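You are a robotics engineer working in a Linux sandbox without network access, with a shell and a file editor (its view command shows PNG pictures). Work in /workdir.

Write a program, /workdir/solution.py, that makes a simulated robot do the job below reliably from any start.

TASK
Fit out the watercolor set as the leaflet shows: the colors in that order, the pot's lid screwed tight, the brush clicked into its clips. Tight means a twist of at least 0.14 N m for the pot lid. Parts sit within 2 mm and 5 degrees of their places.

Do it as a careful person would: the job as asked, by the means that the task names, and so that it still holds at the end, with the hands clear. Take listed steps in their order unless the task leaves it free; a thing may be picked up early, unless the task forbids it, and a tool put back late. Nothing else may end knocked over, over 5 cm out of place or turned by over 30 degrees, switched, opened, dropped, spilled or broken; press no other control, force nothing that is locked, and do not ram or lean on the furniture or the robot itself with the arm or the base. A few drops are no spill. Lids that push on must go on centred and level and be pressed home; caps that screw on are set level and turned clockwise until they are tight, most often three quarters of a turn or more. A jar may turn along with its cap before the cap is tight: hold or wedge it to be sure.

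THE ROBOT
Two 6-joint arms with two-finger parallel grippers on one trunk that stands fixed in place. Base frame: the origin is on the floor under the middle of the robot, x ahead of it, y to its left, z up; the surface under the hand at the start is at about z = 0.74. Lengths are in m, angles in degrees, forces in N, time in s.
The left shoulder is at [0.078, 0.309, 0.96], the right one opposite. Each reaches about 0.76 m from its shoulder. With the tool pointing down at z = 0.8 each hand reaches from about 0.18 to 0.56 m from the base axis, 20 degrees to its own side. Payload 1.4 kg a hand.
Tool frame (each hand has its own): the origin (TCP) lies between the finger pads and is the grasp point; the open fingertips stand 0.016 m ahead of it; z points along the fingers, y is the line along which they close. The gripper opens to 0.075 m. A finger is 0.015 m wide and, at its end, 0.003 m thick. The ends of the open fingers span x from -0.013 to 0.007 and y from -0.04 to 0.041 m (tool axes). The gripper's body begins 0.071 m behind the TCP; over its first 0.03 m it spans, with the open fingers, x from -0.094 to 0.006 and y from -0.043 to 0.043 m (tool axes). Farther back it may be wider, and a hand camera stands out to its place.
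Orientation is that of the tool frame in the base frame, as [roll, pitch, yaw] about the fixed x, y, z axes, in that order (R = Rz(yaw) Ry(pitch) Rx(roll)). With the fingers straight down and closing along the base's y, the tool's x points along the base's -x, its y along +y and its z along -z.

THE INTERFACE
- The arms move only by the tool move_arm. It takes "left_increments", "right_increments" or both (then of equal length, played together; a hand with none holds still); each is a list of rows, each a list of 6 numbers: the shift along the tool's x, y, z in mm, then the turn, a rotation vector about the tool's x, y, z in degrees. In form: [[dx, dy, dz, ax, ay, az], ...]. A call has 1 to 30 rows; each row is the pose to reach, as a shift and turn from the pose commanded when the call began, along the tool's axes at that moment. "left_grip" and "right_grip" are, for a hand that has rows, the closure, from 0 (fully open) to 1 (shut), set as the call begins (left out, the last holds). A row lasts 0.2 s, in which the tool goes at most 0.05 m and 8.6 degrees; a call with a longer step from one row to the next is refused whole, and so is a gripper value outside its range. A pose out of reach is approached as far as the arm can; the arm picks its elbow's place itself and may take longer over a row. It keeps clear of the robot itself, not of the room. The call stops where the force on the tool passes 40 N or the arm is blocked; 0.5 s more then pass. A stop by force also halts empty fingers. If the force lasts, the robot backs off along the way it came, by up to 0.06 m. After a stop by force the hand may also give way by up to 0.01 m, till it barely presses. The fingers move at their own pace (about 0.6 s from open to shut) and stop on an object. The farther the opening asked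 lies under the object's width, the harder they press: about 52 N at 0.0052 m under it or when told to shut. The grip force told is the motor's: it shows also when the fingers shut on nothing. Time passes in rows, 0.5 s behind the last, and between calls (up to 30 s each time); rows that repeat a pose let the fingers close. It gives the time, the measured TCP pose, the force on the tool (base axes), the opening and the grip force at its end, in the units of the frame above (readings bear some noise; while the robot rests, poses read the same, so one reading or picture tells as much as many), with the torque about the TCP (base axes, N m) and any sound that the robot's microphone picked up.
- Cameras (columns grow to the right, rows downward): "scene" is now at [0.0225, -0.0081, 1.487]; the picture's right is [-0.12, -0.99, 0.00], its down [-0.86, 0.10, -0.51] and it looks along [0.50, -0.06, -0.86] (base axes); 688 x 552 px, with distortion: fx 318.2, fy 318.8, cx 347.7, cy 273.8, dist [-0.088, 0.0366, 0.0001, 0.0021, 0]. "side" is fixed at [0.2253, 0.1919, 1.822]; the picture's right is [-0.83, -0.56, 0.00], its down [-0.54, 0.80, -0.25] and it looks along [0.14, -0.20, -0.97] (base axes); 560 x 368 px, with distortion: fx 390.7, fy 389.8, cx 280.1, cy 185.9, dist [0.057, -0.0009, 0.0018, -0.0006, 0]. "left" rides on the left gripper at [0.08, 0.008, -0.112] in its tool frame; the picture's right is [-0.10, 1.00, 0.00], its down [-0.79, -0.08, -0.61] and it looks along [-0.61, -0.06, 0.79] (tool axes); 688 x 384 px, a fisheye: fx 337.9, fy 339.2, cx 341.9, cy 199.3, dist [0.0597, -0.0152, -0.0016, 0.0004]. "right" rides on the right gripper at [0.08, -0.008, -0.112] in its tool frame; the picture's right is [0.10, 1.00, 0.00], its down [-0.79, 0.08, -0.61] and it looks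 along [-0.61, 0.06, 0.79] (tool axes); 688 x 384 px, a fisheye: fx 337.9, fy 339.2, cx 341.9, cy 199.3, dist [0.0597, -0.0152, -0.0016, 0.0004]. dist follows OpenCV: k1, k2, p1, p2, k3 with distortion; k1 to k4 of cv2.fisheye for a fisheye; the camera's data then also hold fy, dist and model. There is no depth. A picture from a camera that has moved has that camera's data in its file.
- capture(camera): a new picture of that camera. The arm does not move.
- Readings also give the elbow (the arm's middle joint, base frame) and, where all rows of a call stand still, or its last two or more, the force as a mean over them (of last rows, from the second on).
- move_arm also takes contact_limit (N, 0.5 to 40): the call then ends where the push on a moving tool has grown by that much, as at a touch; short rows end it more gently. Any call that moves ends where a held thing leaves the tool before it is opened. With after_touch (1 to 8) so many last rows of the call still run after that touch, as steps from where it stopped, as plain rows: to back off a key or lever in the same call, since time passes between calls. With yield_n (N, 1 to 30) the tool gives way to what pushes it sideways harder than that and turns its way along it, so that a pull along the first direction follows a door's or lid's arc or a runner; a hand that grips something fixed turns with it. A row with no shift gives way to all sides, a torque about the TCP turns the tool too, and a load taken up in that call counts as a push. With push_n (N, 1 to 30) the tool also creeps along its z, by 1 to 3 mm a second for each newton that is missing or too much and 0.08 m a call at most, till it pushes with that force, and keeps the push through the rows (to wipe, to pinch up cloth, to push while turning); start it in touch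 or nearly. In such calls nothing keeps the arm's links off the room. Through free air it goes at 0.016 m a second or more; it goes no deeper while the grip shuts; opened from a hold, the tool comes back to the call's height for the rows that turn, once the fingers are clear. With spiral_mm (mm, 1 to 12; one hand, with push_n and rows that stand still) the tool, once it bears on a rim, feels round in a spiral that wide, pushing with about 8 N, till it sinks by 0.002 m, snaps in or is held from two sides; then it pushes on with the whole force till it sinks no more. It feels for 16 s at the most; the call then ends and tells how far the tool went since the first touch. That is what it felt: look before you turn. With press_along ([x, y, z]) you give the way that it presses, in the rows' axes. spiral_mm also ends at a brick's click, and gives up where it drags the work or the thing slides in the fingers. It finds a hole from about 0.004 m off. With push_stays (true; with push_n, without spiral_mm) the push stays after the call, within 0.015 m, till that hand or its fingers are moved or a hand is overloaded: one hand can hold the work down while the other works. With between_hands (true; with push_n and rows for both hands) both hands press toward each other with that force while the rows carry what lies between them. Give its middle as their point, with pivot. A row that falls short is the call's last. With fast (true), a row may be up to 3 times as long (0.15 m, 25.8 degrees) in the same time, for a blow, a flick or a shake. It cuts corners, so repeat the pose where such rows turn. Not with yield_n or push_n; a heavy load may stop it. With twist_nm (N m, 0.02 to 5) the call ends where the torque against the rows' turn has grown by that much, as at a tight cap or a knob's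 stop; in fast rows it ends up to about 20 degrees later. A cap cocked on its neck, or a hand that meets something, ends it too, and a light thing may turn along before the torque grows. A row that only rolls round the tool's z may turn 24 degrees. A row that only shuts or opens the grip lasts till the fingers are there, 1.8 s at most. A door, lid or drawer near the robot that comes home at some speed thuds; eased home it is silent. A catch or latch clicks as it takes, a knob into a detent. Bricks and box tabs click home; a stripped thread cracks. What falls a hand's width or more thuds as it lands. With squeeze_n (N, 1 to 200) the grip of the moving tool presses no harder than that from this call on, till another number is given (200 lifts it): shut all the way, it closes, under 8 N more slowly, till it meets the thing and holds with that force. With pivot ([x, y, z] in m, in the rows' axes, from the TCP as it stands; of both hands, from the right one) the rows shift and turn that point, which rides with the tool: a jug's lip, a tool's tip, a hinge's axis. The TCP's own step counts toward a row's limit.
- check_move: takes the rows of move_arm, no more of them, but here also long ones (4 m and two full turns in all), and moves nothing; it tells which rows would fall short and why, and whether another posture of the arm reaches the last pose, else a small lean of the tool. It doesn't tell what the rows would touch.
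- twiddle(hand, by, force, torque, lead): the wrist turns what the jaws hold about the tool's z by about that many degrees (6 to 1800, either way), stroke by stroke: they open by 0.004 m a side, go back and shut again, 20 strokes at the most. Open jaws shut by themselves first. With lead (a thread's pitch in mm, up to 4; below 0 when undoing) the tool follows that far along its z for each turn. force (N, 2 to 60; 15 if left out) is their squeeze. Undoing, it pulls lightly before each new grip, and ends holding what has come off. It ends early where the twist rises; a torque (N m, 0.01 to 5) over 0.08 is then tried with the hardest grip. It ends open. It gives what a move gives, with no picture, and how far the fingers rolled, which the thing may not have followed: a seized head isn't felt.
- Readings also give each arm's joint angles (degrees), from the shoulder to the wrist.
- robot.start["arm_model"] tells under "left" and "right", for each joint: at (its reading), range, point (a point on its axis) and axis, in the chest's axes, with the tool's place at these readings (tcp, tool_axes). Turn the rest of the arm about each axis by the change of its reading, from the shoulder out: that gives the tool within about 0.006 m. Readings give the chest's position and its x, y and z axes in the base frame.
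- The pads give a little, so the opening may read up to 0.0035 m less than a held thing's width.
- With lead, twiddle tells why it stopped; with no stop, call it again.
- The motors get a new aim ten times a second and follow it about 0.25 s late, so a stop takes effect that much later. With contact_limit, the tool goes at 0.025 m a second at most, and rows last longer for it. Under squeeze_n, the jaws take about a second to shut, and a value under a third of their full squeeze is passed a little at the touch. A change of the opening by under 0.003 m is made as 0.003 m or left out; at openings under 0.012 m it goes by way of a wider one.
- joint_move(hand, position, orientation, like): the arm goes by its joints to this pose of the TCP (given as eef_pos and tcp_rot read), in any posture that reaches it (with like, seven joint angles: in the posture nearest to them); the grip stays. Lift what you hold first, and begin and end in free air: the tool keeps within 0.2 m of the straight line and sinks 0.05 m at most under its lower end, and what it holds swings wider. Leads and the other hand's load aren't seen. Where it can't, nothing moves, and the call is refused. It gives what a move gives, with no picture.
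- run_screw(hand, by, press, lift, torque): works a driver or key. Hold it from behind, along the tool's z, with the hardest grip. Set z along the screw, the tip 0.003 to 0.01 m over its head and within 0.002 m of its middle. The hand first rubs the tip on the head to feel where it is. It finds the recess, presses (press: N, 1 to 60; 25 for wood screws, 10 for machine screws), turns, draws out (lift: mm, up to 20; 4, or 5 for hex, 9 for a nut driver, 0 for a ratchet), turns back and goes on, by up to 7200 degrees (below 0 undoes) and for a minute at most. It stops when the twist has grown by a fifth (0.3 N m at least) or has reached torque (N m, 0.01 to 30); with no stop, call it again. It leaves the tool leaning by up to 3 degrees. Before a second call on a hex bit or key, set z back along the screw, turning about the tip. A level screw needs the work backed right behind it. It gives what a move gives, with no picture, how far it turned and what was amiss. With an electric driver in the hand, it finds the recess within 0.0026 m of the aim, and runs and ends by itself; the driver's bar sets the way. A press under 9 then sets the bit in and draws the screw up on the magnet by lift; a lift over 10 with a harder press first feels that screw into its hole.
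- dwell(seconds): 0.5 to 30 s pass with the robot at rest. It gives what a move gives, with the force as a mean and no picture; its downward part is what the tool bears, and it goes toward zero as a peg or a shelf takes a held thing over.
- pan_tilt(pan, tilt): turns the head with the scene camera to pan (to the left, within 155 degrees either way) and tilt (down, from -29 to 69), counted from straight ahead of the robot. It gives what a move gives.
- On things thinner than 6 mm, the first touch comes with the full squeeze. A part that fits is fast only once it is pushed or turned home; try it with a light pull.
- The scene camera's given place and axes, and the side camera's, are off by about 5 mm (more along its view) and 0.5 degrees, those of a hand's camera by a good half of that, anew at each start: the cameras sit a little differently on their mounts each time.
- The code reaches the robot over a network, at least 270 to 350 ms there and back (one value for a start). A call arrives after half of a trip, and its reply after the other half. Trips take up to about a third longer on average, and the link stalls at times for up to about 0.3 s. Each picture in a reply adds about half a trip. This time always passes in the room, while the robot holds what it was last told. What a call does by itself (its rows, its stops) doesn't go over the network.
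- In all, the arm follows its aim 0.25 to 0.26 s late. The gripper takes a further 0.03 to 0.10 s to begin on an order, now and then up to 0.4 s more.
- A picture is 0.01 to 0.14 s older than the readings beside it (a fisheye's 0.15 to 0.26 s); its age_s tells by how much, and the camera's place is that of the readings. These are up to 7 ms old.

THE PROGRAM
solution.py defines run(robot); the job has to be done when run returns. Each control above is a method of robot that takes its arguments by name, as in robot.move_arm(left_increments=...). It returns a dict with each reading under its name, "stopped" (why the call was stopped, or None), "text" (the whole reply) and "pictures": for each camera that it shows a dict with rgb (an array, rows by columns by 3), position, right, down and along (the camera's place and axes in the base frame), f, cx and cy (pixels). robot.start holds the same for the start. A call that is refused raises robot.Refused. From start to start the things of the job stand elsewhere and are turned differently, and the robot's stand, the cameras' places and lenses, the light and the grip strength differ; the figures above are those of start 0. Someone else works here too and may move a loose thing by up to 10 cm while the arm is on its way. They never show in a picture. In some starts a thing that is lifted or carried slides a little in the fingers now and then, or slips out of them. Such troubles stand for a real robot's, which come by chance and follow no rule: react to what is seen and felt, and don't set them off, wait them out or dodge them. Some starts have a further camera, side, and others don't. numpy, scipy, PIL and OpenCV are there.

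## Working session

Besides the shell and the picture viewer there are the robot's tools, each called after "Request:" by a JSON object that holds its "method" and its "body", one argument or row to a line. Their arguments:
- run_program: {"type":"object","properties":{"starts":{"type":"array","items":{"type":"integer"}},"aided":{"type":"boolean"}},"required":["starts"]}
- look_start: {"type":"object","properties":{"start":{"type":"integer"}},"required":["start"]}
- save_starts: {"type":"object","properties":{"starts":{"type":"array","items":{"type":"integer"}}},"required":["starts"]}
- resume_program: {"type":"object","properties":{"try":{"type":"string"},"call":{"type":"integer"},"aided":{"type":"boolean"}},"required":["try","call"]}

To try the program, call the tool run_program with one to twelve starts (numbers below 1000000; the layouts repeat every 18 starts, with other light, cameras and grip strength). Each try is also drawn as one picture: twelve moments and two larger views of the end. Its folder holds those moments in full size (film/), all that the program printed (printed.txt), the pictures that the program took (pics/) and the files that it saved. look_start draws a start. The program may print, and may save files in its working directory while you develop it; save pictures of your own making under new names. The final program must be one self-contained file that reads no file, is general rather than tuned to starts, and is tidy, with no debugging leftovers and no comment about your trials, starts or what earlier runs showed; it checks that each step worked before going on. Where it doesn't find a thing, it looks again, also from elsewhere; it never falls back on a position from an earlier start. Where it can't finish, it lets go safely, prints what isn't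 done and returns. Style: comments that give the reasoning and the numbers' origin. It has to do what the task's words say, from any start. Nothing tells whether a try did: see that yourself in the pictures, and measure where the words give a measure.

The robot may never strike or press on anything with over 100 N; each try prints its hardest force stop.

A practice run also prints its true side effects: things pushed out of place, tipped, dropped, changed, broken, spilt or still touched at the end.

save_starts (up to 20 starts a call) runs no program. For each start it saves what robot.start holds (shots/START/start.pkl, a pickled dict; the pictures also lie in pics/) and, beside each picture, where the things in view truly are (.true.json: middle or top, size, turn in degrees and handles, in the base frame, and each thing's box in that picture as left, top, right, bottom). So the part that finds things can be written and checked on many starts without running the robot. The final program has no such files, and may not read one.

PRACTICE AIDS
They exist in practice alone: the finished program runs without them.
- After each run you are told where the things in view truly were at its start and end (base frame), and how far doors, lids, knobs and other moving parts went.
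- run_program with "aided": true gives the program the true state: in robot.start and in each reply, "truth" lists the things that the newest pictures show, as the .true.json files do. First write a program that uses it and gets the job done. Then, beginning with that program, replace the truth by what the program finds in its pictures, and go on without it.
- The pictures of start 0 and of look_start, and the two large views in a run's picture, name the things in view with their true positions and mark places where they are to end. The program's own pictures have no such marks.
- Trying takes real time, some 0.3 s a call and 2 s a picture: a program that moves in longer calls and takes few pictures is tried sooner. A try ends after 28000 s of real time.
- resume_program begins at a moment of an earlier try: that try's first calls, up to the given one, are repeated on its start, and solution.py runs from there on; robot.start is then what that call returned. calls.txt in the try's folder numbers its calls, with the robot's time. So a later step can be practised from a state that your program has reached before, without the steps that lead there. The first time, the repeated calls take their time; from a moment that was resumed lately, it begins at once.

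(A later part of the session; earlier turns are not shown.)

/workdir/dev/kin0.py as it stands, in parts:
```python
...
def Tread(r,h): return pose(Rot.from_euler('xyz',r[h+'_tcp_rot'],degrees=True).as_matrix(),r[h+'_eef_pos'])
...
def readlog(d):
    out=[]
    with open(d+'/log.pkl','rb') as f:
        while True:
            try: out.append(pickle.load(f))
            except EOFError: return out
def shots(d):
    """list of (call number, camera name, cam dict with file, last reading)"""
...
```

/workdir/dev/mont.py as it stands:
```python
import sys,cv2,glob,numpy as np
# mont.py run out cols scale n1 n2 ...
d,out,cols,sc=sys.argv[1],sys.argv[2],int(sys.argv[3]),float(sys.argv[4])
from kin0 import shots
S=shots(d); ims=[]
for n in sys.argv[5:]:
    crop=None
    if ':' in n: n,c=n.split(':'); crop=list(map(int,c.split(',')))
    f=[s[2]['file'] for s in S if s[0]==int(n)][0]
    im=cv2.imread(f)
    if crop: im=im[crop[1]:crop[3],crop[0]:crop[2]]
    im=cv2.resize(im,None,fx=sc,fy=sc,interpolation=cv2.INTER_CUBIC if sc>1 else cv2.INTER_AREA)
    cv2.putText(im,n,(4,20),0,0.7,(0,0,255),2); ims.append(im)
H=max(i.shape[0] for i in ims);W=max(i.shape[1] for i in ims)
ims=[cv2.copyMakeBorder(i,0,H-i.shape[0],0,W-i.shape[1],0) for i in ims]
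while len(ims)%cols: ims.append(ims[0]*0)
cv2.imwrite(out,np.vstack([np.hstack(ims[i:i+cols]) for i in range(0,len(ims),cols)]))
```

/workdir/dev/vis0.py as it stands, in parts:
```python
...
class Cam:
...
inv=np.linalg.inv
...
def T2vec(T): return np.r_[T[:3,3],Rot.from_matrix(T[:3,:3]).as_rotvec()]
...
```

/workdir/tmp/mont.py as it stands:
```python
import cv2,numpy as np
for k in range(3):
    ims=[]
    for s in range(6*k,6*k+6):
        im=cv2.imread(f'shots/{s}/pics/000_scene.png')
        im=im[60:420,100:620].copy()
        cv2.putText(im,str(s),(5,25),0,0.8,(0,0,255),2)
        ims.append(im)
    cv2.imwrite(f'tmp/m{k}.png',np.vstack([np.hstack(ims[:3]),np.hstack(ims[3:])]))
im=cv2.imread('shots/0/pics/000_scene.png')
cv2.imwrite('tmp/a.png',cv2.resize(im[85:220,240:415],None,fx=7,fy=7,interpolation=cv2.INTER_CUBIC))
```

```bash
cd /workdir && cat dev/t9.py dev/t15.py solution.py; cat shots/0/pics/*scene*.true.json | head -c 3500; ls shots/0/pics
```

```text
from blk0 import *
np.set_printoptions(precision=2,suppress=True,linewidth=200)
D=pickle.load(open('../tmp/D3.pkl','rb')); K=pickle.load(open('../tmp/K.pkl','rb'))
U=np.r_[[1e3]*3,[57.3]*3]
M={'left':vec2T(np.array([79.94,7.98,-113.59,-28.44,-31.38,91.78])/U),'right':vec2T(np.array([79.82,-7.8,-111.06,-30.57,-27.73,81.11])/U)}
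def skew(v): return np.array([[0,-v[2],v[1]],[v[2],0,-v[0]],[-v[1],v[0],0]])
def fkg(k,q,g):
    T=np.eye(4);F=[];A=[];P=[]
    for i in range(6):
        c=pose(np.eye(3),k.pt[i]); T=T@c@vec2T(g[i]); F.append(T); A.append(T[:3,:3]@k.ax[i]);P.append(T[:3,3])
        T=T@pose(Rot.from_rotvec(k.ax[i]*(q[i]-k.at[i])).as_matrix(),[0,0,0])@inv(c)
    T=T@k.T0;A=np.array(A);P=np.array(P)
    return T,np.vstack([np.cross(A,T[:3,3]-P).T,A.T]),F
def run(feats,gs,show=False):
    idx={};pri=[]
    def P(name,sig):
        if name not in idx: idx[name]=np.arange(len(pri),len(pri)+len(sig)); pri.extend(sig)
        return idx[name]
    def terms(o):
        st,h=o['st'],o['h']; t=[(P((st,h,'off'),[.03]*6),np.ones(6))]
        sg=np.tanh((o['q']-o['qp'])/.01)
        if 'sag' in feats: t.append((P('sag',[.02]*6),o['tau']))
        if 'sagi' in feats: t.append((P((st,h,'sag'),[.003]*6),o['tau']))
        if 'lash' in feats: t.append((P('lash',[.02]*6),sg))
        if 'lashi' in feats: t.append((P((st,h,'lash'),[.005]*6),sg))
        if 'sgn' in feats: t.append((P('sgn',[.02]*5+[1e-6]),np.tanh(o['tau']/.1)))
        if 'gain' in feats: t.append((P((st,h,'gain'),[.02]*6),o['q']-np.radians([0,30,90,50,90,0])))
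        return t
    for o in D:
        terms(o);P((o['st'],o['h'],'mount'),[.004]*3+[.006]*3);P((o['st'],'blk'),[.0004,.0004,.0003,.0005,.0005,.005])
        for j in range(6): P((o['st'],o['h'],j),[gs[min(j,1)][0]]*3+[gs[min(j,1)][1]]*3)
    pri=np.array(pri); x=np.zeros(len(pri))
    for it in range(5):
        A=np.diag(1/pri**2);b=-x/pri**2;cost=0
        for o in D:
            st,h=o['st'],o['h'];t=terms(o);q=o['q']+sum(x[i]*f for i,f in t)
            T,J,F=fkg(K[st,h],q,[x[idx[st,h,j]] for j in range(6)])
            Tc=T@vec2T(x[idx[st,h,'mount']])@M[h]; Tb=o['Tb']@vec2T(x[idx[st,'blk']])
            Tm=Tb@inv(o['T'])@inv(M[h])@inv(vec2T(x[idx[st,h,'mount']]))
            e=np.r_[Tm[:3,3]-T[:3,3],Rot.from_matrix(Tm[:3,:3]@T[:3,:3].T).as_rotvec()]
            def ad(F): return np.block([[F[:3,:3],skew(F[:3,3]-T[:3,3])@F[:3,:3]],[np.zeros((3,3)),F[:3,:3]]])
            Jx=np.zeros((6,len(x)))
            for i,f in t: Jx[:,i]+=J*f
            Jx[:,idx[st,h,'mount']]=ad(T);Jx[:,idx[st,'blk']]=-ad(Tb)
            for j in range(6): Jx[:,idx[st,h,j]]=ad(F[j])
            C=ad(Tc)@o['cov']@ad(Tc).T*3+np.diag([.0003]*3+[.001]*3)**2
            W=inv(C);m=e@W@e;W=W/(1+m/30);cost+=30*np.log(1+m/30)
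            A+=Jx.T@W@Jx;b+=Jx.T@W@e;o['e']=e;o['eq']=np.linalg.solve(J,e)
        x+=np.linalg.solve(A,b)
    E=np.array([o['e'] for o in D])*U
    print(feats,gs,'mad',np.median(abs(E),0)*1.48,'p95',np.percentile(abs(E),95,axis=0),'evid %.0f'%(cost+((x/pri)**2).sum()+np.linalg.slogdet(A)[1]+2*np.log(pri).sum()))
    if show:
        for k,i in idx.items():
            if k[-1] not in(1,2,3,4,5): print(k,x[i]*(U if k[-1] in('mount','blk',0) else 57.3))
    return x,idx
if __name__=='__main__':
  f=['sag','lash']
  for gs in([(.004,.01),(1e-6,1e-6)],[(.004,.01),(.001,1e-6)],[(.004,.01),(1e-6,.003)],[(.004,.01),(.001,.003)],[(.001,.003),(.001,.003)],[(.002,.006),(.002,.006)]): run(f,gs)
  gs=[(.004,.01),(.001,.003)]
  for f in (['lash'],['sag','lash','sgn'],['sag','lash','gain'],['sag','lash','lashi'],['sag','lash','sagi']): run(f,gs)
  run(['sag','lash'],gs,True)
from blk0 import *
np.set_printoptions(precision=2,suppress=True,linewidth=200)
U=np.r_[[1e3]*3,[57.3]*3]
M={'left':vec2T(np.array([80,8,-112.3,-28.44,-31.38,91.78])/U),'right':vec2T(np.array([80,-8,-112.3,-30.57,-27.73,81.11])/U)}
print(M['left'][:3,:3].round(4).tolist(),M['right'][:3,:3].round(4).tolist())
sets=[]
for st in(8,5,11,4):
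    S=[s for s in shots(f'../runs/005_start{st}') if s[1]!='scene' and abs(s[3][s[1]+'_eef_pos'][1])>.42]
    for h in M: sets.append((h,st,[(Cam(s[2]),s[3][h+'_opening']) for s in S if s[1]==h]))
for st in range(18):
    if st in(8,5,11,4): continue
    s=pickle.load(open(f'../shots/{st}/start.pkl','rb'))
    for h in M: sets.append((h,st,[(Cam(s['pictures'][h]),s[h+'_opening'])]))
# knots
ZO=np.array([16,-1.5,-25])*1e-3; ZI=np.array([16,0,-12,-24])*1e-3
g0=np.array([1.5,6.5,19, -5,-16,-27,-42, 7,16,-1.5])*1e-3
def model(g,o):
    P=[];T=[]
    zo=np.array([g[8],g[9],ZO[2]])
    for s in(-1,1):
        K=np.c_[np.full(3,g[7]),s*(o/2+g[:3]),zo]
        for a,b,n in((K[0],K[1],10),(K[1],K[2],12)):
            P.append(a+np.linspace(.15,.88,n)[:,None]*(b-a));T.append(np.tile(s*(b-a)/np.linalg.norm(b-a),(n,1)))
        P.append([[g[7],s*(o/2+.0007),g[8]]]*3);T.append([[0,1,0]]*3)
        if o>.05:
            K=np.c_[g[3:7],np.full(4,s*o/2),ZI]
            for a,b in zip(K,K[1:]): P.append(a+np.linspace(.1,.9,6)[:,None]*(b-a));T.append(np.tile(-s*(b-a)/np.linalg.norm(b-a),(6,1)))
    return np.vstack(P),np.vstack(T).astype(float)
g=g0.copy();X=np.zeros((len(sets),6))
for R in(14,10,6,4,3,2,2,2):
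    obs=[]
    for (h,st,ims),x in zip(sets,X):
        oo=[]
        for c,o in ims:
            f=cv2.GaussianBlur(c.rgb.astype(np.float32).mean(2),(0,0),.6)
            if R>4: f=30*np.log(f+5)
            P,T=model(g,o); tg,nn,b,uv=search(c,f,inv(M[h])@vec2T(x),P,T,R,True); oo.append((tg,nn,b>3))
        obs.append(oo)
    def res(i,g,x):
        h,st,ims=sets[i]
        return np.concatenate([((c.px(app(inv(M[h])@vec2T(x),model(g,o)[0]))-tg)*nn).sum(1)[ok] for (c,o),(tg,nn,ok) in zip(ims,obs[i])])
    n=len(g);N=n+6*len(sets)
    for it in range(3):
        pri=np.r_[[.01]*7,.0001,.0001,.003,np.tile([.002]*3+[.003]*3,len(sets))]; x0=np.r_[g-g0,X.ravel()]
        A=np.diag(1/pri**2);b=-x0/pri**2;rs=[]
        for i in range(len(sets)):
            r=res(i,g,X[i]);J=np.zeros((len(r),N));rs.append(np.median(abs(r)))
            for k in range(n): J[:,k]=(res(i,g+np.eye(n)[k]*1e-6,X[i])-r)/1e-6
            for k in range(6): J[:,n+6*i+k]=(res(i,g,X[i]+np.eye(6)[k]*1e-6)-r)/1e-6
            w=1/(1+(r/(R/5))**2)/.6**2;A+=J.T@(J*w[:,None]);b-=J.T@(w*r)
        d=np.linalg.solve(A,b);g+=d[:n];X+=d[n:].reshape(-1,6)
    print(R,g*1e3,np.percentile(rs,[10,50,90,100]))
for h in M: Z=X[[s[0]==h for s in sets]]*U;print(h,Z.mean(0),Z.std(0))
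for i in range(8): print(sets[i][:2],T2vec(inv(vec2T(X[i])))*U,rs[i].round(2))
ims=[]
for i,j in((2,4),(3,1),(3,3)):
    c,o=sets[i][2][j];ims.append(draw(c,inv(M[sets[i][0]])@vec2T(X[i]),model(g,o)[0],2)[250:600,370:970])
save('../tmp/a.png',np.hstack(ims))
import sys; sys.path.insert(0,'/workdir/dev')
from vis0 import *
np.set_printoptions(precision=2,suppress=True,linewidth=200)
U=np.r_[[1e3]*3,[57.3]*3]
def run(robot):
    robot=Log(robot); s=robot.start
    K={h:Kin(s['arm_model'][h],np.array(s['chest position'])) for h in('left','right')}
    rng=np.random.default_rng(1); cmd={}
    def jm(h,T):
        r=robot.joint_move(hand=h,position=T[:3,3].tolist(),orientation=rpy(T[:3,:3])); cmd[h]=T; return r
    def send(h,qs,**kw):
        Ts=[K[h].fk(q) for q in qs]
        r=robot.move_arm(**{h+'_increments':[(T2vec(inv(cmd[h])@T)*[1e3,1e3,1e3,*[180/np.pi]*3]).tolist() for T in Ts]},**kw); cmd[h]=Ts[-1]
        if r['stopped'] or 'reach' in r['text']: print('!!',r['text'][-300:])
        return r
    def rd(h,r): return K[h].ik(Tread(r,h),qread(r,h))[0]
    h='right';k=K[h]
    r=jm(h,pose(DOWN,[.36,-.2,.9]))
    for i in range(8):
        r=robot.dwell(seconds=.5); print(r['clock'],r[h+'_eef_pos'],r[h+'_tcp_rot'],r[h+'_joint angles'])
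    F=np.radians([.2,.85,.5,.55,.55,.42])
    # slow ramps, one joint at a time
    qc=k.ik(cmd[h],qread(r,h))[0]
    for j in range(6):
        out=[]
        for d in [.25]*8+[-.25]*12:
            qc=qc.copy(); qc[j]+=np.radians(d*(1.3 if j==1 else .5 if j==0 else 1)); r=send(h,[qc]); out.append((np.degrees(qc[j]),np.degrees(rd(h,r)[j])))
        out=np.array(out); print('ramp',j,np.diff(out[:,1]),'\n   lag',out[:,0]-out[:,1])
    for n in range(10):
        while 1:
            T=pose(rz(rng.uniform(-60,60))@ry(-rng.uniform(0,25))@DOWN,[rng.uniform(.3,.5),rng.uniform(-.3,-.1),.85])
            qt,ok=k.ik(T,qc); qh,ok2=k.ik(pose(np.eye(3),[0,0,.03])@T,qc)
            if ok and ok2 and max(qt[3],qh[3])<1.4: break
        m=int(np.abs(qh-qc).max()/.08)+3
        r=send(h,[qc+(qh-qc)*(i+1)/m for i in range(m)]); q=rd(h,r)
        sg=np.sign(qt-q)
        r=send(h,[q+(qt-q)*f+.85*F*sg for f in(.3,.6,.8,.93,1)]); qc=qt+.85*F*sg
        print('target',n)
        for it in range(5):
            q=rd(h,r); e=qt-q
            print('   ',(Tread(r,h)[:3,3]-T[:3,3])*1e3,np.degrees(e),np.degrees(qc-q))
            if it==4: break
            big=np.abs(e)>np.radians([.03,.03,.04,.08,.08,.15]); s2=np.sign(e)
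            qc=np.where(big,np.where(s2==np.sign(qc-q),qc+e,qt+.8*F*s2),qc)
            r=send(h,[qc])
    # look at the right gripper with the left camera
    jm('right',pose(DOWN,[.36,-.03,.93]))
    jm('left',pose(rz(-90)@ry(-35)@DOWN,[.37,.13,.93])); robot.dwell(seconds=.5); robot.capture(camera='left'); robot.capture(camera='right')
    jm('left',pose(rz(-90)@ry(-35)@DOWN,[.33,.13,1.0])); robot.dwell(seconds=.5); robot.capture(camera='left')
    jm('right',pose(rz(90)@DOWN,[.36,-.03,.93])); robot.dwell(seconds=.5); robot.capture(camera='left'); robot.capture(camera='right')
    jm('left',pose(rz(-90)@ry(-35)@DOWN,[.37,.15,.93])); robot.dwell(seconds=.5); robot.capture(camera='left'); robot.capture(camera='scene')
{"time_s": 0.0, "things": [{"name": "paint set block", "centre": [0.464, -0.128, 0.755], "size": [0.21, 0.16, 0.03], "yaw": 179.0, "tilt": 0, "foot_top_z": [0.74, 0.769], "box": [342, 232, 411, 305]}, {"name": "pan rack", "centre": [0.49, 0.153, 0.754], "size": [0.106, 0.038, 0.013], "yaw": -90.0, "tilt": 0, "foot_top_z": [0.748, 0.761], "box": [250, 258, 290, 276]}, {"name": "pan rack", "centre": [0.617, 0.121, 0.751], "size": [0.106, 0.038, 0.013], "yaw": 50.0, "tilt": 6, "foot_top_z": [0.74, 0.763], "box": [265, 218, 300, 243]}, {"name": "watercolor cake", "centre": [0.437, 0.098, 0.755], "size": [0.019, 0.03, 0.014], "yaw": 174.0, "tilt": 0, "foot_top_z": [0.748, 0.762], "box": [285, 278, 297, 287]}, {"name": "watercolor cake", "centre": [0.39, 0.318, 0.747], "size": [0.019, 0.03, 0.014], "yaw": -38.0, "tilt": 0, "foot_top_z": [0.74, 0.754], "box": [200, 301, 215, 314]}, {"name": "watercolor cake", "centre": [0.432, 0.203, 0.755], "size": [0.019, 0.03, 0.014], "yaw": -106.0, "tilt": 0, "foot_top_z": [0.748, 0.762], "box": [246, 282, 257, 294]}, {"name":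 "watercolor cake", "centre": [0.293, -0.087, 0.747], "size": [0.019, 0.03, 0.014], "yaw": -145.0, "tilt": 0, "foot_top_z": [0.74, 0.754], "box": [361, 320, 375, 335]}, {"name": "watercolor cake", "centre": [0.347, 0.232, 0.755], "size": [0.019, 0.03, 0.014], "yaw": 100.0, "tilt": 0, "foot_top_z": [0.748, 0.762], "box": [234, 312, 244, 326]}, {"name": "watercolor cake", "centre": [0.644, -0.149, 0.747], "size": [0.019, 0.03, 0.014], "yaw": 96.0, "tilt": 0, "foot_top_z": [0.74, 0.754], "box": [368, 211, 376, 221]}, {"name": "watercolor cake", "centre": [0.431, 0.27, 0.752], "size": [0.019, 0.03, 0.014], "yaw": 12.0, "tilt": 22, "foot_top_z": [0.74, 0.765], "box": [219, 285, 233, 298]}, {"name": "watercolor cake", "centre": [0.514, 0.317, 0.747], "size": [0.019, 0.03, 0.014], "yaw": 103.0, "tilt": 0, "foot_top_z": [0.74, 0.754], "box": [208, 261, 218, 273]}, {"name": "water pot", "centre": [0.644, -0.215, 0.763], "size": [0.038, 0.038, 0.046], "yaw": 35.0, "tilt": 0, "foot_top_z": [0.74, 0.786], "box": [387, 201, 401, 220]}, {"name": "mixing dish", "centre": [0.449, -0.296, 0.757], "size": [0.048, 0.048, 0.019], "yaw": 27.0, "tilt": 0, "foot_top_z": [0.748, 0.767], "box": [428, 255, 446, 272]}, {"name": "pot lid", "centre": [0.681, -0.304, 0.746], "size": [0.043, 0.043, 0.013], "yaw": 173.0, "tilt": 0, "foot_top_z": [0.74, 0.753], "box": [412, 197, 423, 203]}, {"name": "travel brush", "centre": [0.375, -0.335, 0.761], "size": [0.14, 0.01, 0.01], "yaw": -90.0, "tilt": 7, "foot_top_z": [0.755, 0.766], "box": [432, 281, 484, 289]}, {"name": "brush and pot board", "centre": [0.45, -0.345, 0.751], "size": [0.2, 0.22, 0.022], "yaw": -90.0, "tilt": 0, "foot_top_z": [0.74, 0.761], "box": [417, 234, 500, 305]}]}000_left.json
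000_left.png
000_left.true.json
000_right.json
000_right.png
000_right.true.json
000_scene.json
000_scene.png
000_scene.true.json
000_side.json
000_side.png
000_side.true.json
```

View /workdir/start0/pics/000_scene.png

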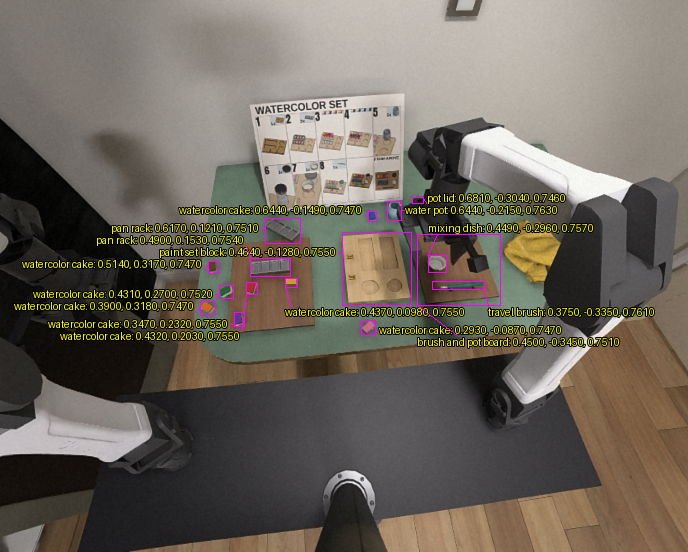

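```bash
cd /workdir/dev && python -c "
from kin0 import *
for n,h,c,rd,tr in shots('../runs/004_start8'):
    print(n,h,c['file'].split('/')[-1],np.round(rd[h+'_eef_pos'],3) if h!='scene' else '',np.round(rd[h+'_tcp_rot'],0) if h!='scene' else '')
L=readlog('../runs/004_start8')
for t in L[0][2]['truth']: print(t['name'],t['centre'],t['yaw'],t['tilt'])
"
```

```text
1 scene 001_scene.png  
4 right 004_right.png [ 0.399 -0.016  0.814] [ 179.    0. -179.]
7 right 008_right.png [ 0.433 -0.02   0.825] [-180.    1. -120.]
10 right 011_right.png [ 0.43  -0.022  0.813] [179.  -0. -60.]
13 right 015_right.png [ 0.427 -0.02   0.812] [-179.    0.  120.]
16 right 018_right.png [ 0.42  -0.061  0.804] [-180.    0. -151.]
19 right 022_right.png [ 0.377 -0.001  0.801] [179.  -1. -90.]
22 right 025_right.png [ 0.567 -0.164  0.787] [ 178.   10. -180.]
25 right 029_right.png [ 0.566 -0.164  0.78 ] [-171.    2.  -90.]
28 right 032_right.png [ 0.579 -0.269  0.821] [179.  10. 180.]
31 right 036_right.png [ 0.579 -0.264  0.805] [175.  29. 179.]
34 right 039_right.png [ 0.531 -0.391  0.791] [180.   0. 180.]
37 right 043_right.png [ 0.35  -0.242  0.797] [ 180.   -1. -180.]
40 right 046_right.png [ 0.3   -0.27   0.798] [180.  -1. 180.]
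43 right 050_right.png [ 0.298 -0.273  0.798] [179.   0. -90.]
48 left 056_left.png [0.435 0.254 0.883] [-180.   -0.  180.]
51 left 059_left.png [0.441 0.254 0.795] [-180.    0.  180.]
54 left 063_left.png [0.438 0.254 0.786] [-179.    0.   91.]
57 left 066_left.png [0.364 0.277 0.788] [-180.   -1.  179.]
60 left 070_left.png [0.363 0.28  0.787] [-179.    0.   91.]
63 left 073_left.png [0.367 0.279 0.791] [-180.  -19.  179.]
66 left 077_left.png [ 0.431 -0.004  0.825] [180.   1.  90.]
paint set block [0.432, -0.013, 0.755] -97.0 0
pan rack [0.44, 0.253, 0.754] -90.0 0
pan rack [0.566, -0.163, 0.746] -1.0 0
watercolor cake [0.392, 0.227, 0.755] -175.0 0
watercolor cake [0.623, 0.168, 0.747] 50.0 0
watercolor cake [0.366, 0.279, 0.755] -87.0 0
watercolor cake [0.229, 0.232, 0.747] 68.0 0
watercolor cake [0.235, -0.108, 0.747] -132.0 0
watercolor cake [0.292, -0.014, 0.747] -108.0 0
watercolor cake [0.393, 0.359, 0.755] 6.0 0
watercolor cake [0.307, 0.237, 0.755] -176.0 0
water pot [0.579, -0.265, 0.763] -91.0 0
mixing dish [0.351, -0.242, 0.757] -143.0 0
pot lid [0.532, -0.393, 0.746] -3.0 0
travel brush [0.3, -0.273, 0.761] -87.0 7
pan board [0.4, 0.253, 0.744] -90.0 0
```

```bash
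cd /workdir/dev && python mont.py ../runs/004_start8 ../tmp/a.png 2 1.2 54 57 31 34 37 43
```

```text
(no output)
```

View /workdir/tmp/a.png

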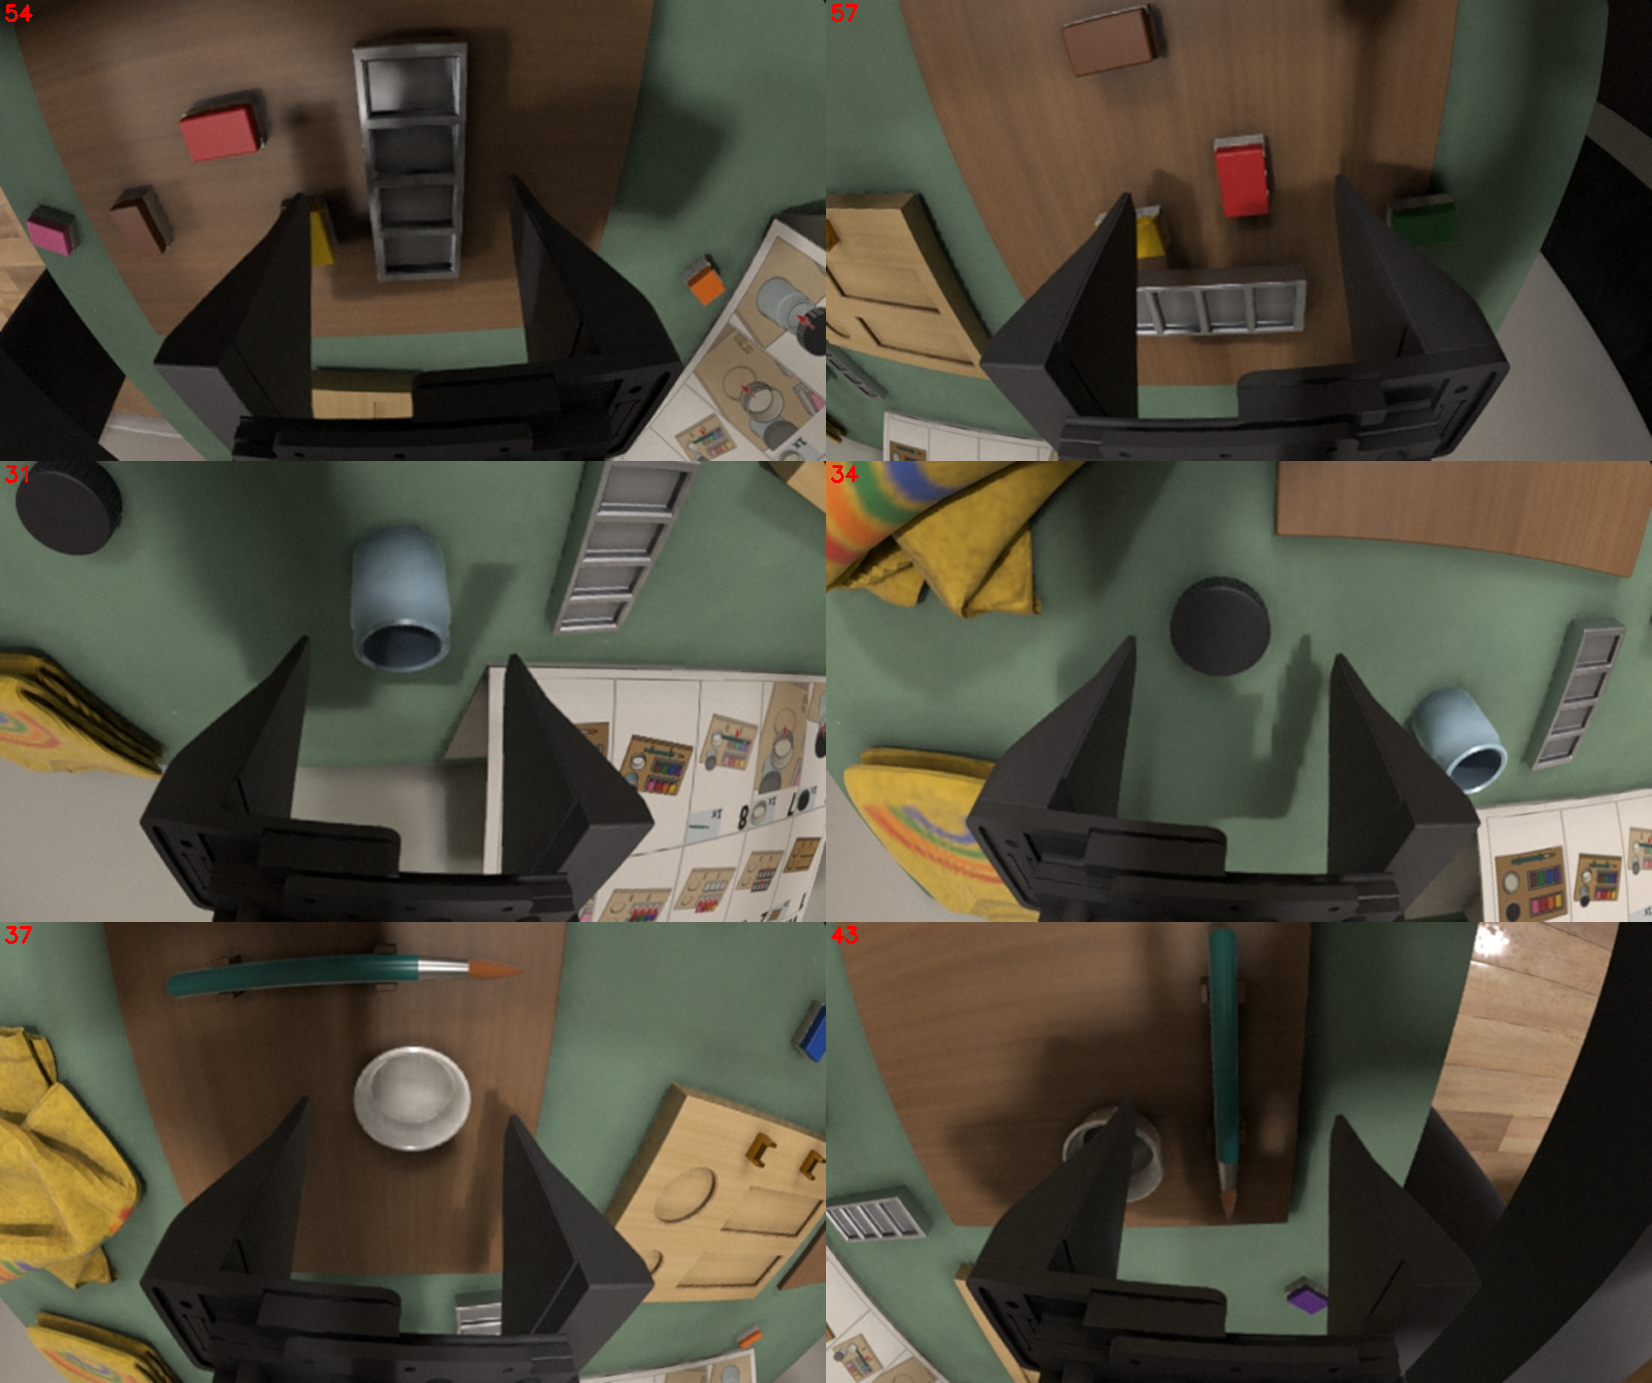

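```bash
cd /workdir/dev && python -c "
from vis0 import *
np.set_printoptions(precision=2,suppress=True,linewidth=200)
U=np.r_[[1e3]*3,[57.3]*3]
S=shots('../runs/005_start8')
n,h,c,rd,tr=S[5]; print({k:v for k,v in c.items()}); print({k:v for k,v in rd.items() if k not in('truth','pictures')})
for hh in('left','right'):
    X=[T2vec(inv(Tread(rd,h))@Cam(c).T)*U for n,h,c,rd,tr in S if h==hh]
    print(np.mean(X,0),np.std(X,0))
import json,itertools
for st in range(18):
    s=pickle.load(open(f'../shots/{st}/start.pkl','rb'))
    th={}
    import glob
    for f in glob.glob(f'../shots/{st}/pics/*.true.json'):
        for t in json.load(open(f))['things']: th[(t['name'],tuple(t['centre']))]=t
    b=[t for t in th.values() if 'block' in t['name']]
    small=[t for t in th.values() if t['name'] in('watercolor cake','water pot','pot lid','mixing dish')]
    d=sorted(np.linalg.norm(np.subtract(a['centre'],c['centre'])[:2]) for a,c in itertools.combinations(small,2))
    lf=[(t['centre'],t['yaw'],t['size']) for t in th.values() if 'leaf' in t['name']]
    print(st,len(small),b[0]['centre'][:2] if b else None,b[0]['yaw'] if b else None,np.round(d[:3],3)*1e3,lf)
"
```

```text
{'position': array([ 0.19, -0.06,  0.9 ]), 'right': array([-0.05,  0.99,  0.11]), 'down': array([ 0.37, -0.08,  0.92]), 'along': array([ 0.93,  0.09, -0.36]), 'f': 337.9, 'cx': 341.9, 'cy': 199.3, 'fy': 339.2, 'dist': array([ 0.06, -0.02, -0.  ,  0.  ]), 'model': 'fisheye', 'age_s': 0.22, 'file': '../runs/005_start8/pics/022_right.png'}
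{'stopped': None, 'text': 'clock: 27.5\nleft_eef_pos: [0.2, 0.4995, 0.9487]\nleft_tcp_rot: [-179.5, -0.7, -179.7]\nleft_force: [2.5, 0.8, 0.8]\nleft_mean force: [1.31, 1.12, 0.43]\nleft_ft_torque: [-0.03, 0.02, 0.02]\nleft_opening: 0.075\nleft_gripper_force: 0.0\nleft_joint angles: [-47.3, 1.2, 0.0, 110.7, 69.0, 90.1, -47.0]\nleft_elbow: [0.0771, 0.319, 1.224]\nright_eef_pos: [0.3166, -0.0465, 0.8437]\nright_tcp_rot: [169.5, 29.7, 172.9]\nright_force: [3.1, 2.4, -0.7]\nright_mean force: [1.93, 2.06, -0.05]\nright_ft_torque: [-0.04, 0.05, 0.03]\nright_opening: 0.075\nright_gripper_force: 0.0\nright_joint angles: [47.4, 11.2, 0.0, 127.7, 14.3, 106.9, 47.7]\nright_elbow: [0.1081, -0.2468, 1.2191]\nchest position: [-0.0001, 0.0, 0.96]\nchest axes: [[1.0, 0.0, 0.0], [0.0, 1.0, 0.0], [0.0, 0.0, 1.0]]\nhead pan, tilt: [-1.0, 62.5]', 'clock': 27.5, 'left_eef_pos': [0.2, 0.4995, 0.9487], 'left_tcp_rot': [-179.5, -0.7, -179.7], 'left_force': [2.5, 0.8, 0.8], 'left_mean force': [1.31, 1.12, 0.43], 'left_ft_torque': [-0.03, 0.02, 0.02], 'left_opening': 0.075, 'left_gripper_force': 0.0, 'left_joint angles': [-47.3, 1.2, 0.0, 110.7, 69.0, 90.1, -47.0], 'left_elbow': [0.0771, 0.319, 1.224], 'right_eef_pos': [0.3166, -0.0465, 0.8437], 'right_tcp_rot': [169.5, 29.7, 172.9], 'right_force': [3.1, 2.4, -0.7], 'right_mean force': [1.93, 2.06, -0.05], 'right_ft_torque': [-0.04, 0.05, 0.03], 'right_opening': 0.075, 'right_gripper_force': 0.0, 'right_joint angles': [47.4, 11.2, 0.0, 127.7, 14.3, 106.9, 47.7], 'right_elbow': [0.1081, -0.2468, 1.2191], 'chest position': [-0.0001, 0.0, 0.96], 'chest axes': [[1.0, 0.0, 0.0], [0.0, 1.0, 0.0], [0.0, 0.0, 1.0]], 'head pan, tilt': [-1.0, 62.5], 'n': 18}
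[  79.7     7.97 -113.01  -28.43  -31.36   91.73] [0.36 0.26 0.18 0.04 0.03 0.03]
[  79.87   -7.89 -111.11  -30.57  -27.69   81.08] [0.25 0.28 0.16 0.05 0.03 0.03]
0 11 [0.464, -0.128] 179.0 [63. 66. 67.] []
1 11 [0.576, -0.112] -93.0 [52. 55. 58.] []
2 11 [0.53, -0.095] -90.0 [52. 53. 60.] []
3 11 [0.461, -0.051] 102.0 [72. 73. 83.] []
4 11 [0.405, -0.085] 83.0 [52. 58. 75.] []
5 11 [0.448, -0.007] -176.0 [77. 80. 82.] []
6 11 [0.516, -0.053] -6.0 [71. 75. 75.] []
7 11 [0.536, -0.106] -96.0 [56. 70. 89.] []
8 11 [0.432, -0.013] -97.0 [58. 72. 78.] []
9 11 [0.555, -0.007] -175.0 [57. 58. 74.] []
10 11 [0.554, -0.008] -97.0 [68. 69. 71.] []
11 11 [0.37, -0.006] -78.0 [52. 76. 78.] []
12 11 [0.508, -0.08] 9.0 [ 52.  95. 102.] []
13 11 [0.574, 0.015] -90.0 [52. 53. 59.] []
14 11 [0.448, -0.058] -85.0 [53. 60. 75.] []
15 11 [0.47, -0.106] -91.0 [78. 94. 95.] []
16 11 [0.5, -0.163] -88.0 [56. 57. 64.] []
17 11 [0.409, -0.101] 15.0 [ 52. 110. 111.] []
```

```bash
cd /workdir/dev && python -c "
from kin0 import *
for n,h,c,rd,tr in shots('../runs/006_start5'): print(n,h,c['file'])
" && python mont.py ../runs/006_start5 ../tmp/a.png 2 1.1 $(python -c "
from kin0 import *
print(*[n for n,h,c,rd,tr in shots('../runs/006_start5') if h=='left'])")
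```

```text
193 left ../runs/006_start5/pics/227_left.png
194 right ../runs/006_start5/pics/228_right.png
197 left ../runs/006_start5/pics/231_left.png
```

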